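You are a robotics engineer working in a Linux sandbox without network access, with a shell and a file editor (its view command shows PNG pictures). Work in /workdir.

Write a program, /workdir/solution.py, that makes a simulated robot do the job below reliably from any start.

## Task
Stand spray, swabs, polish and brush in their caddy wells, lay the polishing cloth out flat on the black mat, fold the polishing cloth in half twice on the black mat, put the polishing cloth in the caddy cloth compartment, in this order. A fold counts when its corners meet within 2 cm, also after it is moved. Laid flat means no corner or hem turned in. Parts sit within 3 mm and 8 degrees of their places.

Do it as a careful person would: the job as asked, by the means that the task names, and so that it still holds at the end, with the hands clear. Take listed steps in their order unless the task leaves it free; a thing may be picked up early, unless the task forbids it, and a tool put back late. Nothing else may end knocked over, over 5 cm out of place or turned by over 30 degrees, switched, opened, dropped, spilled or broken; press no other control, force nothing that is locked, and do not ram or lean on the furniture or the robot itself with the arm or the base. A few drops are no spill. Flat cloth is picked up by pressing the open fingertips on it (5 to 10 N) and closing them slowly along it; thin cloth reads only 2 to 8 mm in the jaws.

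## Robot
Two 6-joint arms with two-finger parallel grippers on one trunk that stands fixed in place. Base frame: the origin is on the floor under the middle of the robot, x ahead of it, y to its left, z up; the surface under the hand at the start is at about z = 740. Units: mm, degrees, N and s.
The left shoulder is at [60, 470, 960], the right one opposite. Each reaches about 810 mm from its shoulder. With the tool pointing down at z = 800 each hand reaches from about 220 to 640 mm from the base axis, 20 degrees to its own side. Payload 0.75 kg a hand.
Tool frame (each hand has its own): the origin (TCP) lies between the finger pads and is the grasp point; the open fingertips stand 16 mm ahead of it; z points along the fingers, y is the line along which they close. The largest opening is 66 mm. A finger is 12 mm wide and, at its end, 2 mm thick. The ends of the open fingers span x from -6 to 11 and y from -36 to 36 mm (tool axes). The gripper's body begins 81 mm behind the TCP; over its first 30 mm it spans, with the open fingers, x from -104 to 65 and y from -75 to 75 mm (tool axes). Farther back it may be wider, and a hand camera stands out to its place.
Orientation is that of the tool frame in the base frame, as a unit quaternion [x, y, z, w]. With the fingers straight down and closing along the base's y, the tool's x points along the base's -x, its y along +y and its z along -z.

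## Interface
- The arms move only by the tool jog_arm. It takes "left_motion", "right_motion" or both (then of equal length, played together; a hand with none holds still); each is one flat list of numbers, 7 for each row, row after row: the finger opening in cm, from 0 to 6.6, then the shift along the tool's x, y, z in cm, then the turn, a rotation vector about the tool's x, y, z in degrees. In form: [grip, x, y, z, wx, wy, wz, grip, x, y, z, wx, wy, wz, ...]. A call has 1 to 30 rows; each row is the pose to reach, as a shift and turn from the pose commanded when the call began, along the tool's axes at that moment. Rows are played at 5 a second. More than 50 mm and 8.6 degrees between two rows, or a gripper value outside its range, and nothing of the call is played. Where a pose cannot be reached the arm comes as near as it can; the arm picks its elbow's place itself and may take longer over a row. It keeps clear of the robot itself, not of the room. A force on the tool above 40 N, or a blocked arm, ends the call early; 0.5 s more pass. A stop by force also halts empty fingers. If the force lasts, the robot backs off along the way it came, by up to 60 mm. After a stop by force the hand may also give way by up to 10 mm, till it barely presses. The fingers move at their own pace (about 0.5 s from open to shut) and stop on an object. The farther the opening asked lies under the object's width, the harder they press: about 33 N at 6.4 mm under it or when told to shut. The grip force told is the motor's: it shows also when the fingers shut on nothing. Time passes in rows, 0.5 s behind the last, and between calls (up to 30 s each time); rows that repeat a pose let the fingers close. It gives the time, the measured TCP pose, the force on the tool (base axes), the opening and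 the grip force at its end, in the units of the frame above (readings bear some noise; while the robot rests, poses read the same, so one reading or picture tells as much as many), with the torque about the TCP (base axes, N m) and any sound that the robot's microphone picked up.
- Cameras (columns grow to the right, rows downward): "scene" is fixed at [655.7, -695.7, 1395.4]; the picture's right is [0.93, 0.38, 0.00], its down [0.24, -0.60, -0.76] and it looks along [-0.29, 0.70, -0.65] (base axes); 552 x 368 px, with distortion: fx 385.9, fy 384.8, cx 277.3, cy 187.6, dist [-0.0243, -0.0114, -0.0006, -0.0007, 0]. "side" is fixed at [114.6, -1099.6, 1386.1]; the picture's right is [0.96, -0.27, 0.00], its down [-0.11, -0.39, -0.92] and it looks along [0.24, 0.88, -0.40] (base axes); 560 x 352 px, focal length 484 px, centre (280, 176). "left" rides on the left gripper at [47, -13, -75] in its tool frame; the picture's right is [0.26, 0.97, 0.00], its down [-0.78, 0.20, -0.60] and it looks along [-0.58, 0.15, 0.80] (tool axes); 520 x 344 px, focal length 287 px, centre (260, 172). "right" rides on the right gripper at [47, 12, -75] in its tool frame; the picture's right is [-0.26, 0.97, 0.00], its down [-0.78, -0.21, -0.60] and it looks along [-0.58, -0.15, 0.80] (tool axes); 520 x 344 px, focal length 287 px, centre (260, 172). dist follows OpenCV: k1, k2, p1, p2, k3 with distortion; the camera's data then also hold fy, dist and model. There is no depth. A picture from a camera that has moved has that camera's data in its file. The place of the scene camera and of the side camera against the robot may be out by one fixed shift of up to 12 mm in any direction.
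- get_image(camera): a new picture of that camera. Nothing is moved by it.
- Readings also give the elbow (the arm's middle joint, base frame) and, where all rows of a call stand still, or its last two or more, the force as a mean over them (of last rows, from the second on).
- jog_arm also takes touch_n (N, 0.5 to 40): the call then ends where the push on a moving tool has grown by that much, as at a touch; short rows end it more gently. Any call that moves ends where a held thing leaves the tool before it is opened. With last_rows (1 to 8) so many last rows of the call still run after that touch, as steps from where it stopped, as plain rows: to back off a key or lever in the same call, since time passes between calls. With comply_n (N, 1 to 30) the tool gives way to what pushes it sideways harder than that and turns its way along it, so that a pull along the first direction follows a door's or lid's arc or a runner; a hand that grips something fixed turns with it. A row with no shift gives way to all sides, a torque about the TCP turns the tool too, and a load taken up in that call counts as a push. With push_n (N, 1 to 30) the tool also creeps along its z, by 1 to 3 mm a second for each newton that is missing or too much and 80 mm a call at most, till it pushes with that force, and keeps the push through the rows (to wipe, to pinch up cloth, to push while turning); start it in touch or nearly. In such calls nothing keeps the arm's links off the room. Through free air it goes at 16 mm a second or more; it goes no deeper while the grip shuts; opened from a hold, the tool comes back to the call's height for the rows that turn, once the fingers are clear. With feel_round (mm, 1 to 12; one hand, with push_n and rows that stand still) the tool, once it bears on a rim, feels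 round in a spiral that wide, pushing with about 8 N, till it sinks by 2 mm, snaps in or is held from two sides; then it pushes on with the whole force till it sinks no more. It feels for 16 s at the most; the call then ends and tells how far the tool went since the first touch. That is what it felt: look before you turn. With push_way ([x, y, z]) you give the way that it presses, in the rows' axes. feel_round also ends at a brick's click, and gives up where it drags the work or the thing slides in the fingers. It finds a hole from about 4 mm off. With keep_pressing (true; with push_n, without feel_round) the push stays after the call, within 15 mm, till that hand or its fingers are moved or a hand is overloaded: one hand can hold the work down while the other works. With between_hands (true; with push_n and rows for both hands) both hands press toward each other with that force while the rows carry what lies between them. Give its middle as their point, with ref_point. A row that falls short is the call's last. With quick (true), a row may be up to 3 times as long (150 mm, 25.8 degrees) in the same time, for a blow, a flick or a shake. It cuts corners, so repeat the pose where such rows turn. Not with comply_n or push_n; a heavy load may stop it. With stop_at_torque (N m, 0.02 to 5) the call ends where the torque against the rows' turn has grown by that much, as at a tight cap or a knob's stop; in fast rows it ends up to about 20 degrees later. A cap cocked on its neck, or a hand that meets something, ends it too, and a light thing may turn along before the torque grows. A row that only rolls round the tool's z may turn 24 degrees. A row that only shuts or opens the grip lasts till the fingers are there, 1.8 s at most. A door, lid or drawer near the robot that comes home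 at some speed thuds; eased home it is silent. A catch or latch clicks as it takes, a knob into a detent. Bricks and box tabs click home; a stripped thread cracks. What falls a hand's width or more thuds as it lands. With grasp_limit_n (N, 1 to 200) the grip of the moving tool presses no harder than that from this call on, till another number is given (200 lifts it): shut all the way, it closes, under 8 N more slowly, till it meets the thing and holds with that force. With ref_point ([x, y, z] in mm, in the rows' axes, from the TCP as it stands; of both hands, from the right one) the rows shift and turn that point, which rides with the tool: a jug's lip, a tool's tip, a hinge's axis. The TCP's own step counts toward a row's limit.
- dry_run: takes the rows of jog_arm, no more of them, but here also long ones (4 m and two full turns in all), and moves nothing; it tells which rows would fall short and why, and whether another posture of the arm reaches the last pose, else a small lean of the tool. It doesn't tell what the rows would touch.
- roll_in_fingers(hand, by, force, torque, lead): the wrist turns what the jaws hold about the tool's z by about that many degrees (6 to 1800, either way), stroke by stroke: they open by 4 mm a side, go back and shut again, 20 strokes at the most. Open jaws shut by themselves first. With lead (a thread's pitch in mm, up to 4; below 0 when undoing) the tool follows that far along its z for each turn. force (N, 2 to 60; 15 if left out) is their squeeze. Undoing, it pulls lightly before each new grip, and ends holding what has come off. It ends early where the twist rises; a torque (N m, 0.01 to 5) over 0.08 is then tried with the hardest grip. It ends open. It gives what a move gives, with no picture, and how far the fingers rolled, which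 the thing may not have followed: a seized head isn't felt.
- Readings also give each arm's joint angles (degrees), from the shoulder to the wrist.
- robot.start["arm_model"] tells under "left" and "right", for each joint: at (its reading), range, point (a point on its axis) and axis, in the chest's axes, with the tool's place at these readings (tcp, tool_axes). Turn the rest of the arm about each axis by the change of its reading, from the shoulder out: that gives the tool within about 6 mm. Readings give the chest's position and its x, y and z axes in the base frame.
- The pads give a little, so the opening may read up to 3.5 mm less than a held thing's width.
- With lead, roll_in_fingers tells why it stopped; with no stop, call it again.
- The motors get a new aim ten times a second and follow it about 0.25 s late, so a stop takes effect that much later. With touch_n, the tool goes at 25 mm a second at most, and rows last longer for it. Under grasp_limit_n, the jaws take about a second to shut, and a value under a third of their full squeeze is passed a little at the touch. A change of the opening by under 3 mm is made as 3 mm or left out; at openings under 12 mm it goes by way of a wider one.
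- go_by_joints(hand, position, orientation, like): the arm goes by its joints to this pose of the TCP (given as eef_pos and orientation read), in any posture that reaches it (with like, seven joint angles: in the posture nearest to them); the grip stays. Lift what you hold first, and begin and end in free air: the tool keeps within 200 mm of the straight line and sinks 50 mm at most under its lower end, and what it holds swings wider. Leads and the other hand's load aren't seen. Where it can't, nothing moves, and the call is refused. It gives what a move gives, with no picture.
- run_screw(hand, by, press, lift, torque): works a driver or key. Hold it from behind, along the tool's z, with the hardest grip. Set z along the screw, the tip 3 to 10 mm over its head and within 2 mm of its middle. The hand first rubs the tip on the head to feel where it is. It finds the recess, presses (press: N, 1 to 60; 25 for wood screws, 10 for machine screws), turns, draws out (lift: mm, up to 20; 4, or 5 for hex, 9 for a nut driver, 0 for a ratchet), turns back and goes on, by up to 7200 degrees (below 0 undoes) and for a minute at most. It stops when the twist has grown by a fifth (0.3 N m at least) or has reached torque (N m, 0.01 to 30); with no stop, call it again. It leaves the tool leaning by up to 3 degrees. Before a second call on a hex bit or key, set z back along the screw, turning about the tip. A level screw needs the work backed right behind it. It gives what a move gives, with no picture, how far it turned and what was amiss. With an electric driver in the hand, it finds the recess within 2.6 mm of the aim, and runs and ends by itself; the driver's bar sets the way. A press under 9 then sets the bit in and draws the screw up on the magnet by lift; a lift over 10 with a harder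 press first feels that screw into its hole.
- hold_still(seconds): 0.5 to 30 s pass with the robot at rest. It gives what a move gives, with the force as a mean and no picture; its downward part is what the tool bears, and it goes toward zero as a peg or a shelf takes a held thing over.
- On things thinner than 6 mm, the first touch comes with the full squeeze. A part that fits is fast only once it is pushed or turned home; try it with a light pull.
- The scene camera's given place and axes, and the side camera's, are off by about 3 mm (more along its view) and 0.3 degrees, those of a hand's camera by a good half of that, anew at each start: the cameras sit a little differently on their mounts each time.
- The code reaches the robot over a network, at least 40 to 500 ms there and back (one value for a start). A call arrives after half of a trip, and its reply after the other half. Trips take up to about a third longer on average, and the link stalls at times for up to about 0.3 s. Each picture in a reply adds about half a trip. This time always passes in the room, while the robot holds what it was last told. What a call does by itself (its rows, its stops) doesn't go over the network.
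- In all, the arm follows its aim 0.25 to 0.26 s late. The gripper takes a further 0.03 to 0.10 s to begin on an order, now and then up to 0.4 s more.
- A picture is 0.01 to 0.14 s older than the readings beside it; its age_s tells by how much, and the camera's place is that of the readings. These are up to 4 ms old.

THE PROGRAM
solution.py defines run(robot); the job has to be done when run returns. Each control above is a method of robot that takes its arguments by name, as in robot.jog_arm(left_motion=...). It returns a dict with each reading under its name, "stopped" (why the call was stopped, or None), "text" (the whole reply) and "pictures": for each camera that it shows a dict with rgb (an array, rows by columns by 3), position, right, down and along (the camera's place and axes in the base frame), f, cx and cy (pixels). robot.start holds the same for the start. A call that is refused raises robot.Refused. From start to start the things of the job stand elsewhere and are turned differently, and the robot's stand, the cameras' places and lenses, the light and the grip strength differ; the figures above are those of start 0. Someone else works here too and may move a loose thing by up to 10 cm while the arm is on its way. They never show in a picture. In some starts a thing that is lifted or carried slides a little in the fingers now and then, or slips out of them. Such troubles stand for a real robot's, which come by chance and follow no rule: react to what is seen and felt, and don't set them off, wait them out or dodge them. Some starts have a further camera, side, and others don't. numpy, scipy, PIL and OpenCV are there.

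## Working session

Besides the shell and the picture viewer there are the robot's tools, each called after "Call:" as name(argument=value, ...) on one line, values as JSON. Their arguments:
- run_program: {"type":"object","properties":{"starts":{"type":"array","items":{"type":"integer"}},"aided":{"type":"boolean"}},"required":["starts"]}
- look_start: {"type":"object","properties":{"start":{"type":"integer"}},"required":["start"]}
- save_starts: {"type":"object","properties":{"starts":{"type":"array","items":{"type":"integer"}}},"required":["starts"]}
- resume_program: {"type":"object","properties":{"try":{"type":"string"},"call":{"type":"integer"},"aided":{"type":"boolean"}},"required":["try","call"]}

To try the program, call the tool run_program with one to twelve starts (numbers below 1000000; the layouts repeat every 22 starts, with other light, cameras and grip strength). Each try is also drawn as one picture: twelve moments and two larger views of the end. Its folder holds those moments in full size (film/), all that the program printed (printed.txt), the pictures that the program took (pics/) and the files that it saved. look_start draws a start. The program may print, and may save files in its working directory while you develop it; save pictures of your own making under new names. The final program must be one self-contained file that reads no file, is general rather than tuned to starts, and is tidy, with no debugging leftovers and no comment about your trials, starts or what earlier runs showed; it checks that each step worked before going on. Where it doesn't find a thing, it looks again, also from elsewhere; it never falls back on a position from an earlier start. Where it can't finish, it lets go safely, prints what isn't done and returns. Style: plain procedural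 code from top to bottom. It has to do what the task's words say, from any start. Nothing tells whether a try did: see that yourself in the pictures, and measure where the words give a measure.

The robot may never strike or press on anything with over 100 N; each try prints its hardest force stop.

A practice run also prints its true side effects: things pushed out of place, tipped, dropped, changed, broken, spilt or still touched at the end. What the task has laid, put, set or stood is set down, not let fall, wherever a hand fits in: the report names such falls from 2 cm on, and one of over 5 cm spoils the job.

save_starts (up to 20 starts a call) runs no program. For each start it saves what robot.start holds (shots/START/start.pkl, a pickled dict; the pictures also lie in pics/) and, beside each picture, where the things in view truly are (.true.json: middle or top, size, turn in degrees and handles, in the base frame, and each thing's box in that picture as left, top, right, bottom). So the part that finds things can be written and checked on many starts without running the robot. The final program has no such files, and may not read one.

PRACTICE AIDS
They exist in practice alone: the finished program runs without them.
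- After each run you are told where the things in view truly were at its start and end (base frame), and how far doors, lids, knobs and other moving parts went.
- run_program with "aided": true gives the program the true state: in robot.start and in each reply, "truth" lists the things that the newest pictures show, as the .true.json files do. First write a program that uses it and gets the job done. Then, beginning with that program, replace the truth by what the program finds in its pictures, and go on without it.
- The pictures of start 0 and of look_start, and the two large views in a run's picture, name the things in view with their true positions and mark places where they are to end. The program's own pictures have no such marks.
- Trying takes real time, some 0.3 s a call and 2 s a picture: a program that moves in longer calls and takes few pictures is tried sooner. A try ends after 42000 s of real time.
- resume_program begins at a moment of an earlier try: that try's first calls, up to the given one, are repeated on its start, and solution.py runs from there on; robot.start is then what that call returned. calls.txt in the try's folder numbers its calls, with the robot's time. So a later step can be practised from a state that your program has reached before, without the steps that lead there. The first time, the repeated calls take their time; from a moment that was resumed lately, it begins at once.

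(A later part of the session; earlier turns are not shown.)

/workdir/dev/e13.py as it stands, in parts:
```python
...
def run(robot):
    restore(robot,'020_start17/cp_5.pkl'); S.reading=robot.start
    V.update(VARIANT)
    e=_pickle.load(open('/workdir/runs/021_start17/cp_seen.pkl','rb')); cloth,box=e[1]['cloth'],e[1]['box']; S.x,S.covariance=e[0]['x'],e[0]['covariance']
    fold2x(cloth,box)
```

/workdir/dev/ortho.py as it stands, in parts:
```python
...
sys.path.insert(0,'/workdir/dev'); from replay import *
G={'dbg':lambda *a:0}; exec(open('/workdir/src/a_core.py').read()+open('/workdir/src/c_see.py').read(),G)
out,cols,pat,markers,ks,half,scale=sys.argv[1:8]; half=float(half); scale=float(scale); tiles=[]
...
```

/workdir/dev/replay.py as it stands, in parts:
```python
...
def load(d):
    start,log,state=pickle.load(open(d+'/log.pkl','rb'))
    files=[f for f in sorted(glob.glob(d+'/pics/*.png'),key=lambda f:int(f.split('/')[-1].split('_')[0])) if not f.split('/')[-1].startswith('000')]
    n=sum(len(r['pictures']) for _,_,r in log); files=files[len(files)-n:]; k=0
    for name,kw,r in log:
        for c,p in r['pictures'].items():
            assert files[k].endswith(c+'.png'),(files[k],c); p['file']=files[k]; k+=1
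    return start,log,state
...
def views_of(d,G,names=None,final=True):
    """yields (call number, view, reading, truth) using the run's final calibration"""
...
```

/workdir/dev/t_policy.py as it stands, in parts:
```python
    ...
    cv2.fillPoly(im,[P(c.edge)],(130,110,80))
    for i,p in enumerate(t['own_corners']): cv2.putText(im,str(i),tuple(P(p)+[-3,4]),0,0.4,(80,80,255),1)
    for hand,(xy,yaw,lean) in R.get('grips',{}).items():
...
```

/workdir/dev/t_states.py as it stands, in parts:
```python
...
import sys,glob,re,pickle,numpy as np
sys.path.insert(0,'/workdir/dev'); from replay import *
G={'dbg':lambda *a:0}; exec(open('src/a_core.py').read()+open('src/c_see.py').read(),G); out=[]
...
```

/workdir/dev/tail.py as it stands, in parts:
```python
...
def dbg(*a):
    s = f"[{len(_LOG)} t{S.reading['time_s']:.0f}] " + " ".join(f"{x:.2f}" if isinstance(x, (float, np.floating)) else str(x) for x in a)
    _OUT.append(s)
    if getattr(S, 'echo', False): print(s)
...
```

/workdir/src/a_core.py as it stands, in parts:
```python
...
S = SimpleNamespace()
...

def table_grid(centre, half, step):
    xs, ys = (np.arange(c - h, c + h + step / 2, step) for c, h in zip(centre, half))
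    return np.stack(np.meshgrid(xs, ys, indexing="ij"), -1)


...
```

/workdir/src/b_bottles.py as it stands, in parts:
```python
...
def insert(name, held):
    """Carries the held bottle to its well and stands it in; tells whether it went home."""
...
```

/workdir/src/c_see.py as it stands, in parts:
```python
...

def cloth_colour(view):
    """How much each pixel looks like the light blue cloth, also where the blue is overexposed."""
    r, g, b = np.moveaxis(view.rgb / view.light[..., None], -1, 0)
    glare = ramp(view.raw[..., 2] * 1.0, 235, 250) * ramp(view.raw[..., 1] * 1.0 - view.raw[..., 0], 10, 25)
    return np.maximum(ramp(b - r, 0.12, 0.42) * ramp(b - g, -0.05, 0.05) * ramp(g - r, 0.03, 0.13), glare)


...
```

```bash
cd /workdir && sed 's/np.float64(\([-0-9.]*\))/\1/g' runs/029_start19/dbg.txt | awk '/^\[382 /,/^\[425 .*SEE/' | grep -v calib | cut -c1-260; python dev/near.py view/a.png 2 0,0,520,344 1.4 right 'runs/029_start19:pressed .*left.*\[ 3\.[5-9]' 'runs/029_start19:pressed .*left.*\[ 4\.'; cat src/a_core.py | sed -n 1,330p
```

```text
[382 t526] SEE iron s1.00 301x302 S297,296,288,297 d1,1,6,7 h4 o1.00 D285,293,294,291,414,410 top10 | -4.21 [-35.2  24.2] ([[296, 95, 741], [274, -199, 745], [567, -218, 746], [581, 73, 750]], 1.0, 750.0)
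[382 t526] CHECKPOINT 7
[384 t529] sight_shift left 465 263 263
[385 t529] sight_shift right 474 288 288
[385 t529] shifts {'left': array([-0.1, -0.6]), 'right': array([ 1.2, -1. ])}
[396 t541] pressed {'left': (array([ 3.5, -3.1, -2.9]), ''), 'right': (array([ 0.3, -0.6, -3. ]), '')}
[397 t546] shut [1.9, 1.8]
[399 t548] pinched [1.8, 1.6]
[404 t556] hang [1.9, 1.6] D25,37,295,287,286,296 top175 (-7,145,36)(-14,-150,47)(4,-140,15)(17,145,45)
[408 t562] lay [1.8, 1.5] D13,53,293,291,281,303 top28 (3,141,10)(-29,-151,12)(22,-140,4)(4,150,20)
[410 t563]    REPLY None ["right hand out of reach, approached as far as the arm can: row 1 (row 1: the arm would meet the robot's body; short by 9.0 mm and 0.0 degrees)"]
[425 t584] SEE fold1 s0.53 161x317 S158,297,141,293 d11,4,5,0 h10 o0.53 D12,53,296,290,281,306 top21 (2,142,10)(-28,-154,1)(23,-139,5)(2,151,19) | -36.19 [-72.6  21.2] ([[522, 17, 750], [324, -204, 741], [374, -222, 745], [528, 24, 759]], 0.53, 761.0)
"""Stands four bottles in their caddy wells, then spreads, folds and stows the polishing cloth.

Lengths are in mm and angles in radians unless a name says otherwise. Poses are true poses in the
base frame: the arms' joint offsets are estimated from the edges of the mat and the caddy.
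"""
from itertools import permutations, product
from types import SimpleNamespace

import cv2
import numpy as np
from scipy.ndimage import gaussian_filter1d, map_coordinates, maximum_filter1d
from scipy.spatial.transform import Rotation

HANDS = ("left", "right")
UP = np.array([0.0, 0.0, 1.0])
TABLE = 740.0
OPEN = 66.0
TIP = 16.0
SHOULDER = {"left": np.array([60.0, 470.0, 960.0]), "right": np.array([60.0, -470.0, 960.0])}
UPPER_ARM = np.array([59.55, 0.0, 300.0])
FOREARM = 300.0
WRIST_TO_TCP = 200.0
REACH = 588.0
TRUNK_FRONT, TRUNK_SIDE, TRUNK_TOP = 226.0, 300.0, 1045.0
HAND_CAMERA = {"left": (np.array([47.0, -13.0, -75.0]), np.array([-0.577, 0.154, 0.802])),
               "right": (np.array([47.0, 13.0, -75.0]), np.array([-0.577, -0.154, 0.802]))}

MAT_HALF = np.array([235.0, 198.0])
CADDY_HALF = np.array([102.0, 142.0])
CADDY_TOP = TABLE + 26.0
CADDY_FLOOR = TABLE + 4.0
COMPARTMENT = np.array([0.0, -40.0])
# x, y and radius of each well in the caddy's frame
WELLS = {"spray": (73.5, 99.4, 16.35), "swabs": (23.5, 99.4, 13.45),
         "polish": (-24.3, 99.4, 12.5), "brush": (-69.15, 99.4, 9.5)}

# Layout of the estimated state: per hand six joint offsets and the camera's turn and shift,
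# the scene camera's turn and shift, and x, y and yaw of the mat and of the caddy.
SLOT = {"left": slice(0, 12), "right": slice(12, 24), "scene": slice(24, 30),
        "mat": slice(30, 33), "caddy": slice(33, 36)}
HAND_SIGMA = np.r_[[0.017] * 3, [0.045] * 3, [0.003] * 3, [1.5] * 3]
STATE_SIGMA = np.r_[HAND_SIGMA, HAND_SIGMA, [0.006] * 3, [7.0] * 3, [15.0, 15.0, 0.04] * 2]
JOINT_PLAY = 0.002

S = SimpleNamespace()


class Unfinished(Exception):
    """A step could not be done."""


# ---------------------------------------------------------------- geometry

def rot(vector):
    return Rotation.from_rotvec(vector).as_matrix()


def rotvec(matrix):
    return Rotation.from_matrix(matrix).as_rotvec()


def rz(a):
    return np.array([[np.cos(a), -np.sin(a), 0], [np.sin(a), np.cos(a), 0], [0, 0, 1]])


def ry(a):
    return np.array([[np.cos(a), 0, np.sin(a)], [0, 1, 0], [-np.sin(a), 0, np.cos(a)]])


def norm(v):
    return np.linalg.norm(v, axis=-1)


def unit(v):
    return v / (norm(v)[..., None] + 1e-9)


def heading(v):
    return np.arctan2(v[1], v[0])


def direction(a):
    return np.array([np.cos(a), np.sin(a)])


def wrap(a):
    return (a + np.pi) % (2 * np.pi) - np.pi


def ramp(value, low, high):
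    return np.clip((value - low) / (high - low), 0, 1)


def at(xy, z):
    xy = np.asarray(xy, float)[..., :2]
    return np.concatenate([xy, np.broadcast_to(z, xy.shape[:-1])[..., None]], -1)


def from_frame(frame, xy):
    return np.asarray(xy, float) @ rz(frame[2])[:2, :2].T + frame[:2]


def to_frame(frame, xy):
    return (np.asarray(xy, float)[..., :2] - frame[:2]) @ rz(frame[2])[:2, :2]


def frame(body):
    return S.x[SLOT[body]]


def tool_axes(yaw, lean=0.0):
    """Fingers down, leaning towards the heading yaw and closing level, across that heading."""
    return rz(yaw) @ ry(np.pi - lean)


def leaning(hand, point, yaw, lean):
    """Fingers closing across the heading yaw, then leaning away from the shoulder."""
    outward = heading(point - SHOULDER[hand])
    return rot(lean * np.array([np.sin(outward), -np.cos(outward), 0])) @ tool_axes(yaw)


def forward(hand, q):
    upper = rz(q[0]) @ ry(q[1])
    lower = upper @ ry(q[2])
    axes = lower @ rz(q[3]) @ ry(q[4]) @ rz(q[5])
    return SHOULDER[hand] + upper @ UPPER_ARM + FOREARM * lower[:, 2] + WRIST_TO_TCP * axes[:, 2], axes


def inverse(hand, p, axes):
    wrist = p - WRIST_TO_TCP * axes[:, 2] - SHOULDER[hand]
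    a, b, d = norm(UPPER_ARM), FOREARM, norm(wrist)
    slope = np.arctan2(norm(wrist[:2]), wrist[2])
    upper = slope - np.arccos(np.clip((a * a + d * d - b * b) / (2 * a * d), -1, 1))
    lower = slope + np.arccos(np.clip((b * b + d * d - a * a) / (2 * b * d), -1, 1))
    shoulder = upper - np.arctan2(UPPER_ARM[0], UPPER_ARM[2])
    rest = (rz(heading(wrist)) @ ry(lower)).T @ axes
    roll = wrap(2 * heading(rest[:, 2])) / 2
    rest = rz(-roll) @ rest
    return np.array([heading(wrist), shoulder, lower - shoulder, roll,
                     np.arctan2(rest[0, 2], rest[2, 2]), np.arctan2(rest[1, 0], rest[1, 1])])


def reachable(hand, p, axes):
    """The pose lies well inside the arm's range and away from the stretched wrist."""
    if not 190 < norm(p - WRIST_TO_TCP * axes[:, 2] - SHOULDER[hand]) < REACH:
        return False
    q = np.degrees(inverse(hand, p, axes))
    p, axes = as_read(hand, p, axes)
    x, y, z = p - WRIST_TO_TCP * axes[:, 2]
    at_trunk = x < TRUNK_FRONT and abs(y) < TRUNK_SIDE and z < TRUNK_TOP
    return not at_trunk and q[1] < 66 and 10 < q[4] < 118 and abs(q[3]) < 70 and abs(q[5]) < 160


def offset_pose(hand, q, offsets, p, axes):
    """Carries a pose that rides on the hand along with a change of the joint angles q."""
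    (p0, axes0), (p1, axes1) = forward(hand, q), forward(hand, q + offsets)
    turn = axes1 @ axes0.T
    return p1 + turn @ (p - p0), turn @ axes


# ---------------------------------------------------------------- moving the arms

def joints(hand):
    q = np.radians(S.reading[hand + "_joint angles"])[[0, 1, 3, 4, 5, 6]]
    return q * [-1, 1, 1, -1, 1, -1] if hand == "left" else q


def pose(hand):
    """Where the tool truly is."""
    axes = Rotation.from_quat(S.reading[hand + "_orientation"]).as_matrix()
    return offset_pose(hand, joints(hand), S.x[SLOT[hand]][:6], np.array(S.reading[hand + "_eef_pos"]), axes)


def as_read(hand, p, axes):
    return offset_pose(hand, inverse(hand, p, axes), -S.x[SLOT[hand]][:6], p, axes)


def aim(hand):
    """The true pose that the present command stands for."""
    p, axes = S.command[hand]
    return offset_pose(hand, inverse(hand, p, axes), S.x[SLOT[hand]][:6], p, axes)


def rebase(hand, gain=1.0, turn_gain=0.0):
    """Takes a share of the tool's lag behind its command into the following moves."""
    p, axes = S.command[hand]
    read_axes = Rotation.from_quat(S.reading[hand + "_orientation"]).as_matrix()
    S.command[hand] = (p + gain * (np.array(S.reading[hand + "_eef_pos"]) - p),
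                       rot(turn_gain * rotvec(read_axes @ axes.T)) @ axes)


def grip_width(hand):
    return S.reading[hand + "_grip_width"]


def play(rows, **options):
    """Plays rows of (position, axes, opening) for each hand; returns why it stopped, or None."""
    for first in range(0, max(map(len, rows.values())), 30):
        motions, last = {}, {}
        for hand, poses in rows.items():
            p0, axes0 = S.command[hand]
            motion = []
            for p, axes, opening in poses[first:first + 30]:
                p, axes = as_read(hand, p, axes)
                motion += [opening / 10, *(axes0.T @ (p - p0) / 10), *np.degrees(rotvec(axes0.T @ axes))]
                last[hand] = (p, axes), opening
            motions[hand + "_motion"] = [float(v) for v in motion]
        S.reading = S.robot.jog_arm(**motions, **options)
        for hand in rows:
            S.command[hand], S.opening[hand] = last[hand]
            if S.reading["stopped"]:
                rebase(hand, 1.0, 1.0)
        if S.reading["stopped"]:
            return S.reading["stopped"]
    return None


def move(paths, speed=200.0, openings=None, **options):
    """Moves one or both hands in step along straight lines through lists of (position, axes)."""
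    rows = {hand: [] for hand in paths}
    now = {hand: aim(hand) for hand in paths}
    for goals in zip(*paths.values()):
        goals = dict(zip(paths, goals))
        turns = {hand: rotvec(goals[hand][1] @ now[hand][1].T) for hand in paths}
        count = max(max(norm(goals[hand][0] - now[hand][0]) / (speed / 5), norm(turns[hand]) / 0.125)
                    for hand in paths)
        for hand, (p, axes) in now.items():
            opening = float((openings or {}).get(hand, S.opening[hand]))
            for s in np.linspace(0, 1, int(count) + 2)[1:]:
                rows[hand].append((p + s * (goals[hand][0] - p), rot(s * turns[hand]) @ axes, opening))
        now = goals
    return play(rows, **options)


def go(hand, p, axes=None, speed=200.0, opening=None, **options):
    axes = aim(hand)[1] if axes is None else axes
    openings = None if opening is None else {hand: opening}
    return move({hand: [(np.asarray(p, float), axes)]}, speed, openings, **options)


def settle(goals, tolerance=1.5, tries=4):
    """Works off the joints' friction until each hand is at its (position, axes)."""
    for _ in range(tries):
        if all(norm(pose(hand)[0] - goal[0]) < tolerance for hand, goal in goals.items()):
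            break
        for hand in goals:
            rebase(hand, 0.85, 0.5)
        move({hand: [goal] for hand, goal in goals.items()})


def set_grip(hand, opening, rows=3, **options):
    play({hand: [(*aim(hand), opening)] * rows}, **options)


def travel(hand, p, axes, clear, speed=200.0, opening=None):
    """Goes to a pose by way of the height clear."""
    p0, axes0 = aim(hand)
    path = [(at(p0, clear), axes0)] if p0[2] < clear - 5 else []
    path += [(at(p, clear), axes)] if p[2] < clear - 5 else []
    stopped = move({hand: path + [(p, axes)]}, speed, None if opening is None else {hand: opening})
    if not stopped:
        rebase(hand, 0.4, 0.3)
    return stopped


def park(*hands):
    """Takes the empty hands back to their own sides, high above the table, and opens them."""
    paths = {}
    for hand in hands:
        p, axes = aim(hand)
        side = np.sign(SHOULDER[hand][1])
        inward = at(unit(SHOULDER[hand][:2] - p[:2]), 0) * 25 * (norm(SHOULDER[hand][:2] - p[:2]) > 500)
        paths[hand] = [(at(p + inward, max(p[2], TABLE + 160)), axes),
                       (np.array([330.0, side * 340, TABLE + 290]), tool_axes(-side * 0.45))]
    move(paths, openings={hand: OPEN for hand in hands})


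# ---------------------------------------------------------------- cameras

def finger_free(hand, opening, shape):
    """The pixels of a hand camera that its fingers do not cover."""
    a = np.array([263 - 1.45 * opening, 107 - 0.36 * opening])
    b = np.array([263 + 1.40 * opening, 107 + 0.35 * opening])
    shut = OPEN - opening
    fingers = [[a + [8, -8], [0, np.interp(opening, [40, 66], [104, 84])], [0, 344],
                [56 + 2.9 * shut, 344], a + [9, 30]],
               [b + [0, -9], [520, 208 - 0.27 * shut], [520, 344], [371 - 1.9 * shut, 344], b + [-19, 20]]]
    free = np.ones(shape, np.float32)
    for outline in fingers:
        cv2.fillPoly(free, [np.round(outline).astype(np.int32)], 0)
    return free if hand == "left" else np.ascontiguousarray(free[:, ::-1])


def make_view(name, picture):
    rgb = (picture["rgb"] * S.balance[name]).astype(np.float32)
    mean = rgb.mean(2) + 10
    view = SimpleNamespace(
        name=name, raw=picture["rgb"], rgb=rgb, light=mean, colourful=(rgb.max(2) - rgb.min(2)) / mean,
        warm=(rgb[..., 0] - rgb[..., 2]) / mean, free=np.ones(mean.shape, np.float32),
        f=np.array([picture["f"], picture.get("fy", picture["f"])]),
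        centre=np.array([picture["cx"], picture["cy"]]) - 0.5, dist=picture.get("dist", np.zeros(5)),
        given=(np.array(picture["position"], float), Rotation.from_matrix(
            np.array([picture["right"], picture["down"], picture["along"]]).T).as_matrix()))
    if name in HANDS:
        view.q = joints(name)
        view.free = finger_free(name, grip_width(name), mean.shape)
    view.p, view.axes = camera_pose(view, S.x)
    return view


def camera_pose(view, x, play_in_joints=0.0):
    own = x[SLOT[view.name]]
    p, axes = view.given
    p, axes = p + axes @ own[-3:], axes @ rot(own[-6:-3])
    return offset_pose(view.name, view.q, own[:6] + play_in_joints, p, axes) if view.name in HANDS else (p, axes)


def project(view, points, camera=None):
    p, axes = camera or (view.p, view.axes)
    local = (points - p) @ axes
    depth = np.maximum(local[..., 2], 1.0)
    x, y = local[..., 0] / depth, local[..., 1] / depth
    k1, k2, p1, p2, k3 = view.dist
    r = np.minimum(x * x + y * y, 1.5)
    radial = 1 + r * (k1 + r * (k2 + r * k3))
    return np.stack([x * radial + 2 * p1 * x * y + p2 * (r + 2 * x * x),
                     y * radial + p1 * (r + 2 * y * y) + 2 * p2 * x * y], -1) * view.f + view.centre


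def sample(image, pixels, order=1):
```

```bash
cd /workdir && cat > dev/orth2.py <<'E'
"""orth2.py out cols half scale run:call ... : enhanced top-down picture from the 4 hand pictures before that call"""
import sys,glob,re,cv2,numpy as np
sys.path.insert(0,'/workdir/dev'); from replay import *
G={'dbg':lambda *a:0}; exec(open('/workdir/src/a_core.py').read()+open('/workdir/src/c_see.py').read(),G)
out,cols,half,scale=sys.argv[1:5]; half=float(half); scale=float(scale); tiles=[]; cache={}
for a in sys.argv[5:]:
    name,calls=a.split(':'); d='/workdir/runs/'+name.replace('_','_start',1)
    if d not in cache: cache[d]=list(views_of(d,G,('left','right')))
    for call in map(int,calls.split(',')):
        vs=[v for v in cache[d] if v[0]<=call][-4:]
        t=next((v[3]['polishing cloth'] for v in vs if 'polishing cloth' in v[3]),None)
        c=np.array(t['centre'][:2]) if t else G['frame']('mat')[:2]
        grid=G['table_grid'](c,(half,half),1/scale)[::-1,::-1]; acc=0; ws=0
        for _,v,_,_ in vs:
            px=G['project'](v,G['at'](grid,742)); w=G['sample'](cv2.distanceTransform(np.pad(v.free,1).astype(np.uint8),cv2.DIST_L2,3)[1:-1,1:-1],px).clip(0,40)**2
            im=np.stack([G['sample'](v.rgb[...,k],px) for k in (2,1,0)],-1); m_=(G['sample'](G['cloth_colour'](v),px)>0.5)&(w>0)
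            if m_.sum()>100:
                L=im.mean(2); bg=cv2.GaussianBlur(L*m_,(0,0),25*scale)/(cv2.GaussianBlur(m_*1.0,(0,0),25*scale)+1e-6); e=np.clip(170+(L/(bg+1)-1)*500,40,255); im=np.where(m_[...,None],np.stack([e,e*0.9,e*0.7],-1),im*0.6)
            acc=acc+im*w[...,None]; ws=ws+w
        im=np.ascontiguousarray((acc/(ws[...,None]+1e-6)).astype(np.uint8))
        for i,p in enumerate(t['own_corners'] if t else []):
            q=(int((c[1]+half-p[1])*scale),int((c[0]+half-p[0])*scale)); cv2.circle(im,q,2,(0,0,255),-1); cv2.putText(im,f'{i}:{p[2]-740:.0f}',q,0,0.4,(0,0,255),1)
        cv2.putText(im,f"{name} {call} {t and t['lies_open']}",(4,14),0,0.5,(0,255,255),1); tiles.append(im)
cols=int(cols); tiles+=[tiles[0]*0]*(-len(tiles)%cols)
cv2.imwrite(out,np.vstack([np.hstack(tiles[i:i+cols]) for i in range(0,len(tiles),cols)]))
E
python dev/orth2.py view/a.png 4 180 1.1 029_2:121,160 029_14:431 029_19:176,215 029_20:129,179,285,466 029_12:607 029_15:549 029_8:374
```

```text
bash:  4067 Killed                     python dev/orth2.py view/a.png 4 180 1.1 029_2:121,160 029_14:431 029_19:176,215 029_20:129,179,285,466 029_12:607 029_15:549 029_8:374
```

View /workdir/view/a.png

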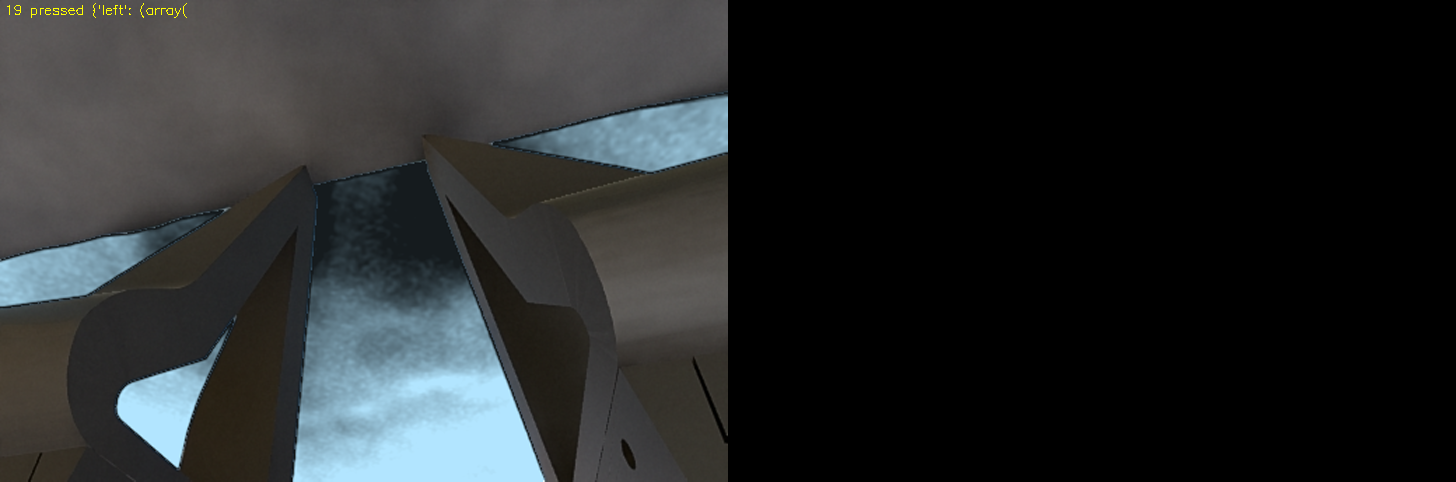

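```bash
cd /workdir && cat dev/replay.py | sed -n 1,60p; free -g | head -2; df -h /workdir | tail -1
```

```text
"""exec-able helpers: load a run's log and replay a program against it"""
import pickle,glob,cv2,numpy as np,sys
class EndOfLog(BaseException): pass
def load(d):
    start,log,state=pickle.load(open(d+'/log.pkl','rb'))
    files=[f for f in sorted(glob.glob(d+'/pics/*.png'),key=lambda f:int(f.split('/')[-1].split('_')[0])) if not f.split('/')[-1].startswith('000')]
    n=sum(len(r['pictures']) for _,_,r in log); files=files[len(files)-n:]; k=0
    for name,kw,r in log:
        for c,p in r['pictures'].items():
            assert files[k].endswith(c+'.png'),(files[k],c); p['file']=files[k]; k+=1
    return start,log,state
def rgb(p):
    if 'rgb' not in p: p=dict(p,rgb=cv2.imread(p['file'])[...,::-1].copy())
    return p
class Replay:
    class Refused(Exception): pass
    def __init__(s,d,stop=None): s.start,s.log,s.state=load(d); s.i=0; s.stop=stop or len(s.log)
    def __getattr__(s,name):
        def call(**kw):
            if s.i>=s.stop: raise EndOfLog
            n,k,r=s.log[s.i]
            if n!=name or k.get('camera')!=kw.get('camera'): print('diverged at',s.i,n,name); raise EndOfLog
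            s.i+=1; return dict(r,pictures={c:rgb(p) for c,p in r['pictures'].items()})
        return call
def views_of(d,G,names=None,final=True):
    """yields (call number, view, reading, truth) using the run's final calibration"""
    start,log,state=load(d); S=G['S']; G['begin'](G['SimpleNamespace'](start=start))
    S.caddy_known=True
    for k in ('x','covariance','calibrated','balance'):
        if k in state: setattr(S,k,state[k])
    for i,(n,kw,r) in enumerate(log):
        if 'left_eef_pos' in r: S.reading=r
        for c,p in r['pictures'].items():
            if names is None or c in names: yield i+1,G['make_view'](c,rgb(p)),S.reading,{t['name']:t for t in r.get('truth',[])}
               total        used        free      shared  buff/cache   available
Mem:               3           0           3           0           0           3
/dev/vda        252G  3.3G   78G   5% /
```

```bash
cd /workdir && python - <<'E'
s=open('dev/replay.py').read()
s=s.replace("def views_of(d,G,names=None,final=True):","def views_of(d,G,names=None,final=True,span=(0,10**9)):").replace("if names is None or c in names: yield","if (names is None or c in names) and span[0]<=i+1<=span[1]: yield")
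open('dev/replay.py','w').write(s)
s=open('dev/orth2.py').read()
s=s.replace("    if d not in cache: cache[d]=list(views_of(d,G,('left','right')))\n","").replace("vs=[v for v in cache[d] if v[0]<=call][-4:]","vs=list(views_of(d,G,('left','right'),span=(call-16,call)))[-4:]")
open('dev/orth2.py','w').write(s)
E
python dev/orth2.py view/a.png 4 180 1.1 029_2:121,160 029_14:431 029_19:176,215 029_20:129,179,285,466 029_12:607 029_15:549 029_8:374
```

```text
(no output)
```

View /workdir/view/a.png

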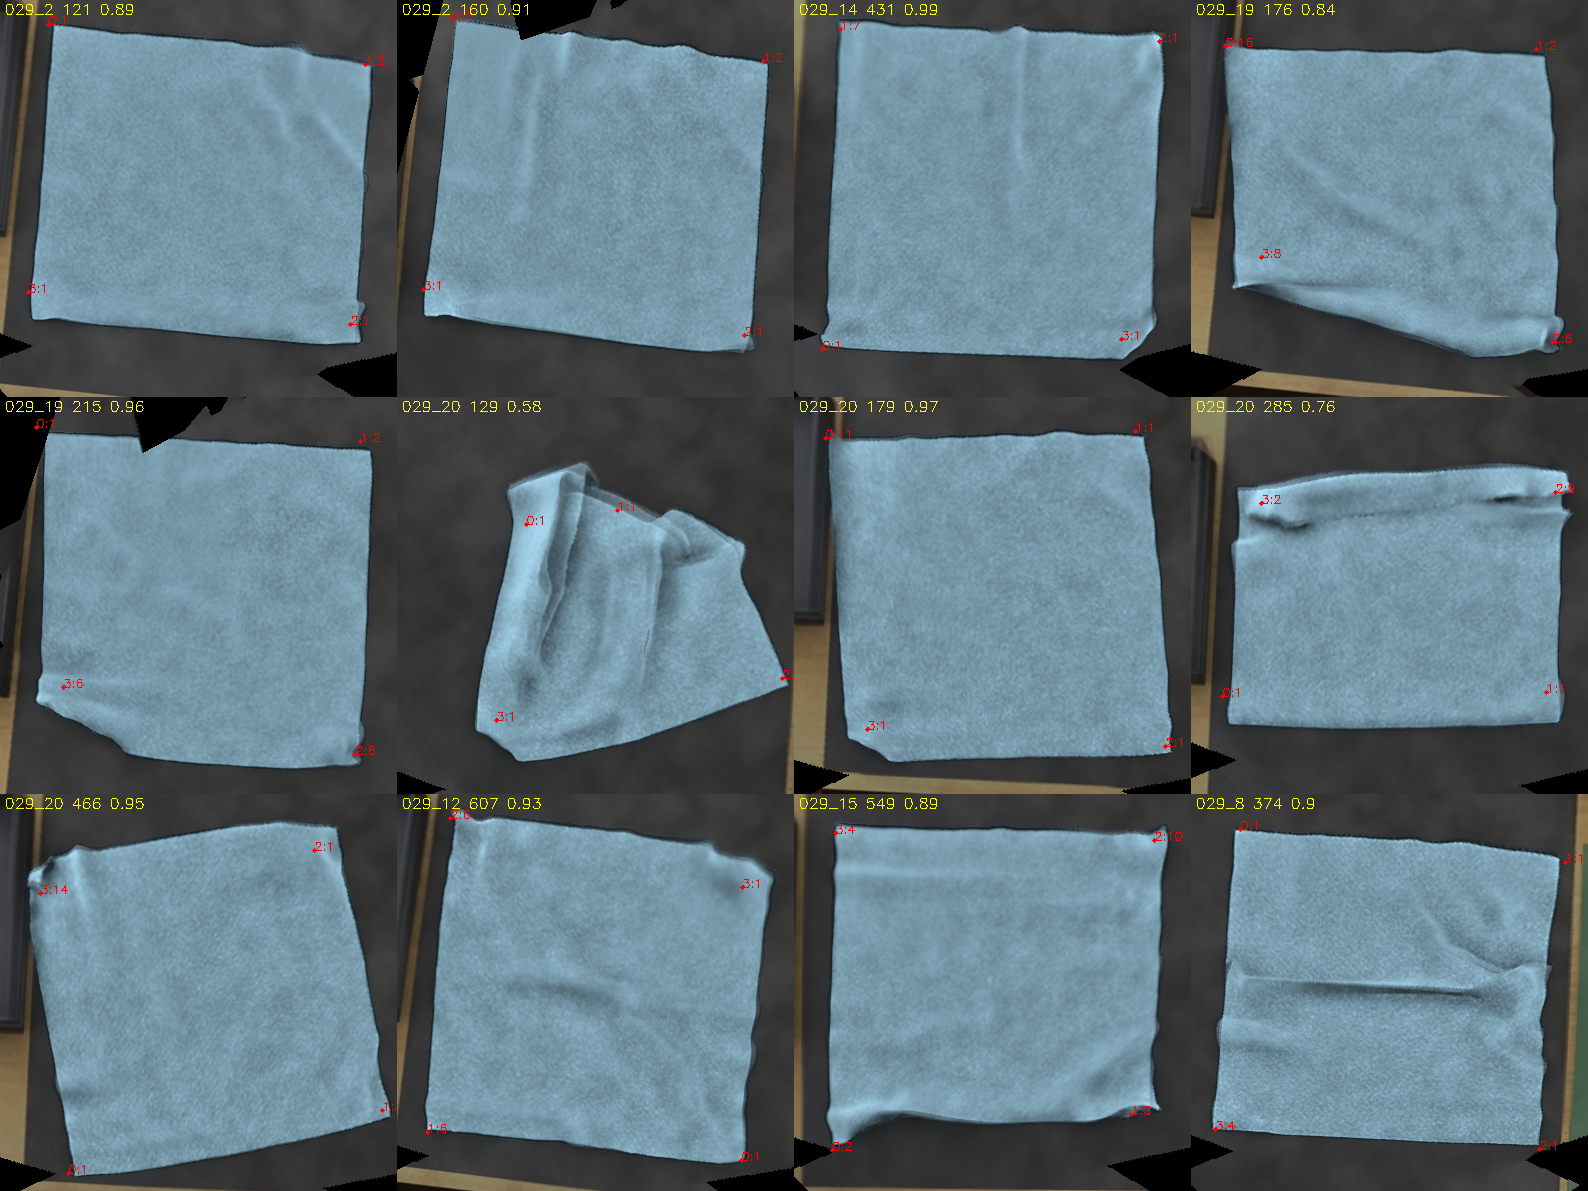

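```bash
cd /workdir && python - <<'E'
import re,glob,numpy as np
for f in sorted(glob.glob('/workdir/runs/029*/dbg.txt')):
    L=re.sub(r'np\.float64\(([-\d.]+)\)',r'\1',open(f).read()).split('\n')
    see=[i for i,l in enumerate(L) if '] SEE ' in l]
    for a,b in zip(see,see[1:]):
        g=lambda k:next((l[l.index(']')+3+len(k):] for l in L[a:b] if '] '+k in l),'')
        D=lambda s:(re.search(r'D[\d,]+',s) or [''])[0]
        lab=re.findall(r"c(\d):(\d+)",g('hold'))
        if g('hang') and len(lab)==2 and max(int(x[1]) for x in lab)<15 and (int(lab[0][0])-int(lab[1][0]))%2:
            print(f.split('start')[-1][:-8],L[b].split()[0][1:],L[b].split()[3],''.join(x[0] for x in lab),D(L[a]),'hang',D(g('hang')),'lay',g('lay')[g('lay').index('D'):].replace('top','t'),'end',D(L[b]))
E
```

```text
0 194 spread 32 D284,206,97,297,298,281 hang D244,240,280,265,368,359 lay D262,266,288,277,394,380 t34 (136,145,1)(128,-144,2)(-138,-139,9)(-126,138,10) end D288,289,288,285,415,397
0 317 turn 10 D34,13,294,294,281,308 hang D236,250,273,293,365,380 lay D273,266,271,297,387,396 t40 (-140,-129,13)(-130,142,17)(137,142,6)(132,-155,1) end D285,289,293,297,416,408
12 176 spread 32 D157,189,88,292,266,203 hang D241,265,276,272,390,353 lay D265,260,290,286,402,378 t35 (128,156,1)(133,-134,10)(-126,-154,23)(-135,132,5) end D297,273,292,296,417,400
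12 607 spread 10 D218,234,287,255,375,329 hang D234,236,272,260,376,327 lay D228,266,285,274,391,352 t36 (-115,-153,26)(-130,131,11)(136,147,6)(110,-126,1) end D248,286,286,272,407,362
14 179 spread 32 D214,235,110,278,274,293 hang D250,267,277,274,395,359 lay D278,268,289,285,405,387 t32 (138,152,1)(135,-138,7)(-133,-150,20)(-140,135,13) end D295,280,291,290,415,401
14 272 turn 10 D44,18,292,294,298,291 hang D228,11,268,268,274,260 lay D115,9,262,164,267,161 t37 (-24,-158,1)(-5,104,12)(2,108,15)(28,-54,3) end D146,30,289,161,300,158
14 354 turn 10 D144,28,290,160,298,159 hang D236,29,284,273,296,250 lay D237,29,279,256,292,263 t40 (-53,-173,15)(-59,107,18)(-39,118,37)(151,-51,1) end D262,24,295,281,302,293
14 403 spread 03 D262,24,295,281,302,293 hang D275,282,252,240,388,352 lay D293,290,270,249,402,378 t34 (-134,155,17)(136,136,4)(124,-154,1)(-126,-138,10) end D272,291,289,272,414,379
15 173 spread 32 D174,154,102,292,252,213 hang D241,242,265,278,375,350 lay D265,264,288,291,400,384 t36 (132,150,1)(133,-138,2)(-131,-152,15)(-133,139,8) end D294,283,288,297,417,404
15 389 turn 32 D37,43,200,269,237,235 hang D245,250,278,240,343,367 lay D240,220,292,235,333,362 t43 (118,-138,8)(110,154,1)(-105,110,19)(-122,-125,18) end D224,209,288,265,340,361
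15 549 spread 01 D244,195,291,279,349,369 hang D235,241,265,283,361,363 lay D265,250,285,290,392,379 t35 (-135,145,7)(-123,-140,12)(127,-147,10)(130,143,4) end D288,249,273,290,406,370
16 177 spread 32 D153,174,87,282,259,180 hang D242,247,276,280,384,356 lay D265,252,290,291,396,381 t32 (134,149,1)(125,-141,1)(-127,-149,20)(-131,142,10) end D295,281,290,293,418,401
16 476 turn 12 D144,254,254,195,53,257 hang D124,256,222,234,255,316 lay D135,256,256,277,301,343 t46 (119,48,2)(-118,146,10)(-138,-110,7)(137,-84,27) end D139,204,225,290,298,312
19 341 spread 01 D223,229,283,269,375,337 hang D249,248,282,280,392,358 lay D264,275,288,283,403,382 t32 (-132,151,20)(-137,-137,11)(138,-149,6)(132,135,9) end D280,275,290,284,412,386
2 121 spread 32 D240,201,93,292,279,266 hang D237,239,279,281,374,358 lay D260,255,289,292,397,380 t33 (133,149,1)(126,-141,2)(-130,-150,11)(-128,142,1) end D244,236,290,294,387,369
2 393 spread 12 D236,280,289,235,406,319 hang D254,268,240,235,363,343 lay D282,279,269,268,386,391 t29 (135,139,1)(-135,142,4)(-134,-138,9)(134,-144,9) end D283,287,282,293,411,399
21 178 spread 32 D204,162,88,291,249,219 hang D224,247,265,272,369,344 lay D273,264,292,279,401,382 t33 (129,159,1)(138,-133,2)(-125,-152,10)(-142,126,1) end D298,275,294,295,413,408
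4 178 spread 32 D223,156,100,292,255,228 hang D242,252,276,281,386,357 lay D261,263,288,290,400,380 t32 (129,152,1)(133,-136,2)(-130,-153,21)(-132,137,8) end D283,289,287,296,420,396
5 228 spread 32 D253,195,234,294,376,107 hang D241,228,282,285,380,352 lay D258,250,295,283,393,376 t35 (139,144,1)(115,-151,2)(-135,-138,19)(-119,145,10) end D291,241,295,285,392,394
8 183 spread 32 D207,204,76,293,265,242 hang D253,236,276,274,377,358 lay D266,260,288,284,401,377 t36 (137,149,1)(126,-140,1)(-134,-147,9)(-129,138,16) end D261,291,288,294,420,380
8 507 turn 01 D210,234,289,252,375,321 hang D247,244,284,273,389,352 lay D211,189,281,261,352,320 t34 (-102,-152,22)(-97,129,11)(93,142,1)(106,-119,1) end D190,179,283,261,344,312
```

```bash
cd /workdir && cat dev/t_states.py dev/t_policy.py; cat dev/b.sh; cat dev/tail.py
```

```text
"""t_states.py runglob out.pkl: outline + corners of every SEE state"""
import sys,glob,re,pickle,numpy as np
sys.path.insert(0,'/workdir/dev'); from replay import *
G={'dbg':lambda *a:0}; exec(open('src/a_core.py').read()+open('src/c_see.py').read(),G); out=[]
for d in sorted(glob.glob(sys.argv[1])):
    text=open(d+'/dbg.txt').read(); marks={int(m[1]):m[2] for m in re.finditer(r'\[(\d+) t\d+\] SEE (\S+)',text)}; last=[]
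    for k,v,r,t in views_of(d,G):
        if v.name!='scene': last=(last+[v])[-4:]
        if k in marks:
            c=G['map_cloth'](last); cs=G['find_corners'](c); c.views=None
            out.append((d,k,marks[k],c,cs,t.get('polishing cloth'),G['S'].x.copy()))
pickle.dump(out,open(sys.argv[2],'wb')); print(len(out))
"""t_policy.py states.pkl : draws what open_up would do"""
import sys,pickle,numpy as np,cv2,time
OUT=[]; G={'dbg':lambda *a:OUT.append(a),'V':{'taut':12}}; exec(''.join(open(f'src/{n}.py').read() for n in ('a_core','c_see','c_hands','d_cloth')),G); S=G['S']; tiles=[]; R={}
G.update(pinch=lambda c,g,*a,**k:R.update(grips=g) or True,drag_lay=lambda g,e,*a:R.update(ends=e),smooth_out=lambda e:0,carry=lambda *a:0,let_go=lambda *a,**k:R.update(ends={'x':(0,0,1.73)}),true_corner=lambda *a:'')
for d,k,last,c,cs,t,x in pickle.load(open(sys.argv[1],'rb')):
    if c.share>0.9 or (last=='hang' and k%3) or last=='stow' or (last=='fold1' and 'start3' not in d): continue
    S.x=x; G['find_corners']=lambda c:cs; R.clear(); OUT.clear(); t0=time.time()
    S.held=[G['on_mat'](25,G['best_y'](28)+y) for y in (-138,138)] if last=='spread' else list(G['fit_box'](c,-0.5).corners[::3]) if last=='fold1' else []
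    try: step=G['open_up'](c,[] if last=='-' else [last],np.random.default_rng(0))
    except G['Unfinished']: step='NONE'
    h=[o for o in OUT if o[0]=='hold']; sc=0.42; im=np.zeros((180,180,3),np.uint8); P=lambda p:np.int32(90+(c.middle-np.asarray(p)[...,:2])[...,::-1]*sc)
    cv2.fillPoly(im,[P(c.edge)],(130,110,80))
    for i,p in enumerate(t['own_corners']): cv2.putText(im,str(i),tuple(P(p)+[-3,4]),0,0.4,(80,80,255),1)
    for hand,(xy,yaw,lean) in R.get('grips',{}).items():
        u=16*G['direction'](yaw+np.pi/2); cv2.line(im,tuple(P(xy-u)),tuple(P(xy+u)),(0,255,0) if hand=='left' else (255,0,255),2)
    cv2.putText(im,f"{d.split('start')[-1]}/{k} {step} "+(f"{h[0][1]} {h[0][2]:.2f}" if h else ''),(1,10),0,0.38,(0,255,255),1)
    cv2.putText(im,' '.join('%d'%np.degrees(g[2]) for key in R for g in R[key].values()),(1,176),0,0.38,(255,255,255),1); tiles.append(im)
cols=11; tiles+=[tiles[0]*0]*(-len(tiles)%cols); print(len(tiles))
cv2.imwrite('view/a.png',np.vstack([np.hstack(tiles[i:i+cols]) for i in range(0,len(tiles),cols)]))
cd /workdir; dev/build.sh src/a_core.py src/b_bottles.py src/c_see.py src/c_hands.py src/d_cloth.py dev/common.py ${1:-dev/e14.py}

# ================= development harness
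import pickle as _pickle, traceback as _tb, time as _time
np.set_printoptions(precision=1, suppress=True, linewidth=220)
_LOG = []; _OUT = []
def dbg(*a):
    s = f"[{len(_LOG)} t{S.reading['time_s']:.0f}] " + " ".join(f"{x:.2f}" if isinstance(x, (float, np.floating)) else str(x) for x in a)
    _OUT.append(s)
    if getattr(S, 'echo', False): print(s)
def truth(name):
    for t in getattr(S, 'truth', []):
        if t['name'].startswith(name): return t
def tcloth():
    t = truth('polishing')
    return (np.array(t['own_corners']).astype(int).tolist(), t['lies_open'], t['top_z']) if t else None
TRUE = {'spray': 'spray', 'swabs': 'swab', 'polish': 'polish b', 'brush': 'lens'}
def checkpoint(name, **extra):
    dbg('CHECKPOINT', name); _pickle.dump(({k: v for k, v in vars(S).items() if k not in ('robot', 'views')}, extra), open(f'cp_{name}.pkl', 'wb'))
def restore(robot, path):
    st, extra = _pickle.load(open('/workdir/runs/' + path, 'rb')); vars(S).update(st); S.robot = robot; return extra
class _Proxy:
    def __init__(self, robot):
        self._r = robot; self.start = robot.start; self.Refused = robot.Refused
        S.truth = robot.start.get('truth', [])
    def __getattr__(self, name):
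        def call(**kw):
            r = getattr(self._r, name)(**kw)
            if 'truth' in r: S.truth = r['truth']
            slim = dict(r); slim['pictures'] = {k: {a: b for a, b in p.items() if a != 'rgb'} for k, p in r.get('pictures', {}).items()}
            if name != 'dry_run':
                _LOG.append((name, kw, slim))
                extra = [l for l in r.get('text', '').split('\n') if l and not l.startswith(('left_', 'right_', 'chest', 'time_s', 'taken', 'stops so far', 'stopped in', 'left joints', 'right joints'))]
                if extra or r.get('stopped'): dbg('   REPLY', r.get('stopped'), extra)
            return r
        return call
_run = run
def run(robot):
    t0 = _time.time()
    try: _run(_Proxy(robot))
    except Exception:
        _OUT.append(_tb.format_exc()); print(_tb.format_exc()[-60:])
    finally:
        _OUT.append(f'real {_time.time() - t0:.0f}')
        _pickle.dump((robot.start, _LOG, {k: v for k, v in vars(S).items() if k not in ('robot', 'views')}), open('log.pkl', 'wb')); open('dbg.txt', 'w').write('\n'.join(_OUT) + '\n')
```

```bash
cd /workdir && cat > dev/t_states.py <<'E'
"""t_states.py runglob out.pkl: outline + corners of every SEE state"""
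import sys,glob,re,pickle,numpy as np
sys.path.insert(0,'/workdir/dev'); from replay import *
G={'dbg':lambda *a:0}; exec(open('src/a_core.py').read()+open('src/c_see.py').read(),G); out=[]
for d in sorted(glob.glob(sys.argv[1])):
    text=open(d+'/dbg.txt').read(); marks={int(m[1]):m[2] for m in re.finditer(r'\[(\d+) t\d+\] SEE (\S+)',text)}
    for k in marks:
        vs=list(views_of(d,G,span=(k-16,k))); last=[v[1] for v in vs if v[1].name!='scene'][-4:]
        c=G['map_cloth'](last); cs=G['find_corners'](c); c.views=None
        out.append((d,k,marks[k],c,cs,vs[-1][3].get('polishing cloth'),G['S'].x.copy()))
pickle.dump(out,open(sys.argv[2],'wb')); print(len(out))
E
time python dev/t_states.py 'runs/029*' view/states029.pkl
python - <<'E'
import sys,pickle,numpy as np
np.set_printoptions(precision=1,suppress=True)
G={'dbg':lambda *a:0,'V':{'taut':12}}; exec(''.join(open(f'/workdir/src/{n}.py').read() for n in ('a_core','c_see','c_hands','d_cloth')),G); S=G['S']
for d,k,last,c,cs,t,x in pickle.load(open('/workdir/view/states029.pkl','rb')):
    if (d[-2:],k) in (('t8',374),('20',236)):
        S.x=x; print(d,G['frame']('mat'))
        for h in G['find_holds'](c,cs)[:8]:
            print(round(h.score,2),h.facing,[(p[0],[len(G['grip_options'](hand,*G['pinch_place'](*p))) for hand in ('left','right')]) for p in h.places])
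E
```

```text
125
runs/029_start20 [ 484.6 -101.7   -0.1]
0.53 True [(array([ 645.6, -224.5]), [0, 0]), (array([635.8,  70.8]), [0, 0])]
0.21 True [(array([635.8,  70.8]), [0, 0]), (array([368.3,  55.4]), [14, 14])]
0.2 False [(array([ 645.6, -224.5]), [0, 0]), (array([635.8,  70.8]), [0, 0])]
0.18 False [(array([635.8,  70.8]), [0, 0]), (array([361.6,  42.8]), [34, 9])]
0.18 False [(array([ 645.8, -208.1]), [0, 0]), (array([635.8,  70.8]), [0, 0])]
0.15 False [(array([635.8,  70.8]), [0, 0]), (array([377.3,  56.1]), [28, 12])]
0.15 False [(array([ 645.3, -186. ]), [0, 0]), (array([635.8,  70.8]), [0, 0])]
0.13 False [(array([635.8,  70.8]), [0, 0]), (array([399.1,  57.6]), [24, 10])]
runs/029_start8 [493.2   2.4  -0. ]
0.69 True [(array([ 636.1, -188.9]), [0, 5]), (array([660.7, 110.2]), [0, 0])]
0.26 False [(array([ 636.1, -188.9]), [0, 5]), (array([660.7, 110.2]), [0, 0])]
0.17 False [(array([660.7, 110.2]), [0, 0]), (array([385.3, 123.1]), [33, 0])]
0.17 False [(array([ 638.9, -167.8]), [0, 1]), (array([660.7, 110.2]), [0, 0])]
0.16 False [(array([ 636.1, -188.9]), [0, 5]), (array([658.9,  89.2]), [0, 0])]
0.15 False [(array([660.7, 110.2]), [0, 0]), (array([404.7, 128.5]), [16, 0])]
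0.15 False [(array([ 641. , -145.9]), [0, 0]), (array([660.7, 110.2]), [0, 0])]
0.14 False [(array([ 636.1, -188.9]), [0, 5]), (array([656.8,  67.3]), [0, 0])]
real	0m49.977s
user	0m48.356s
sys	0m1.408s
```

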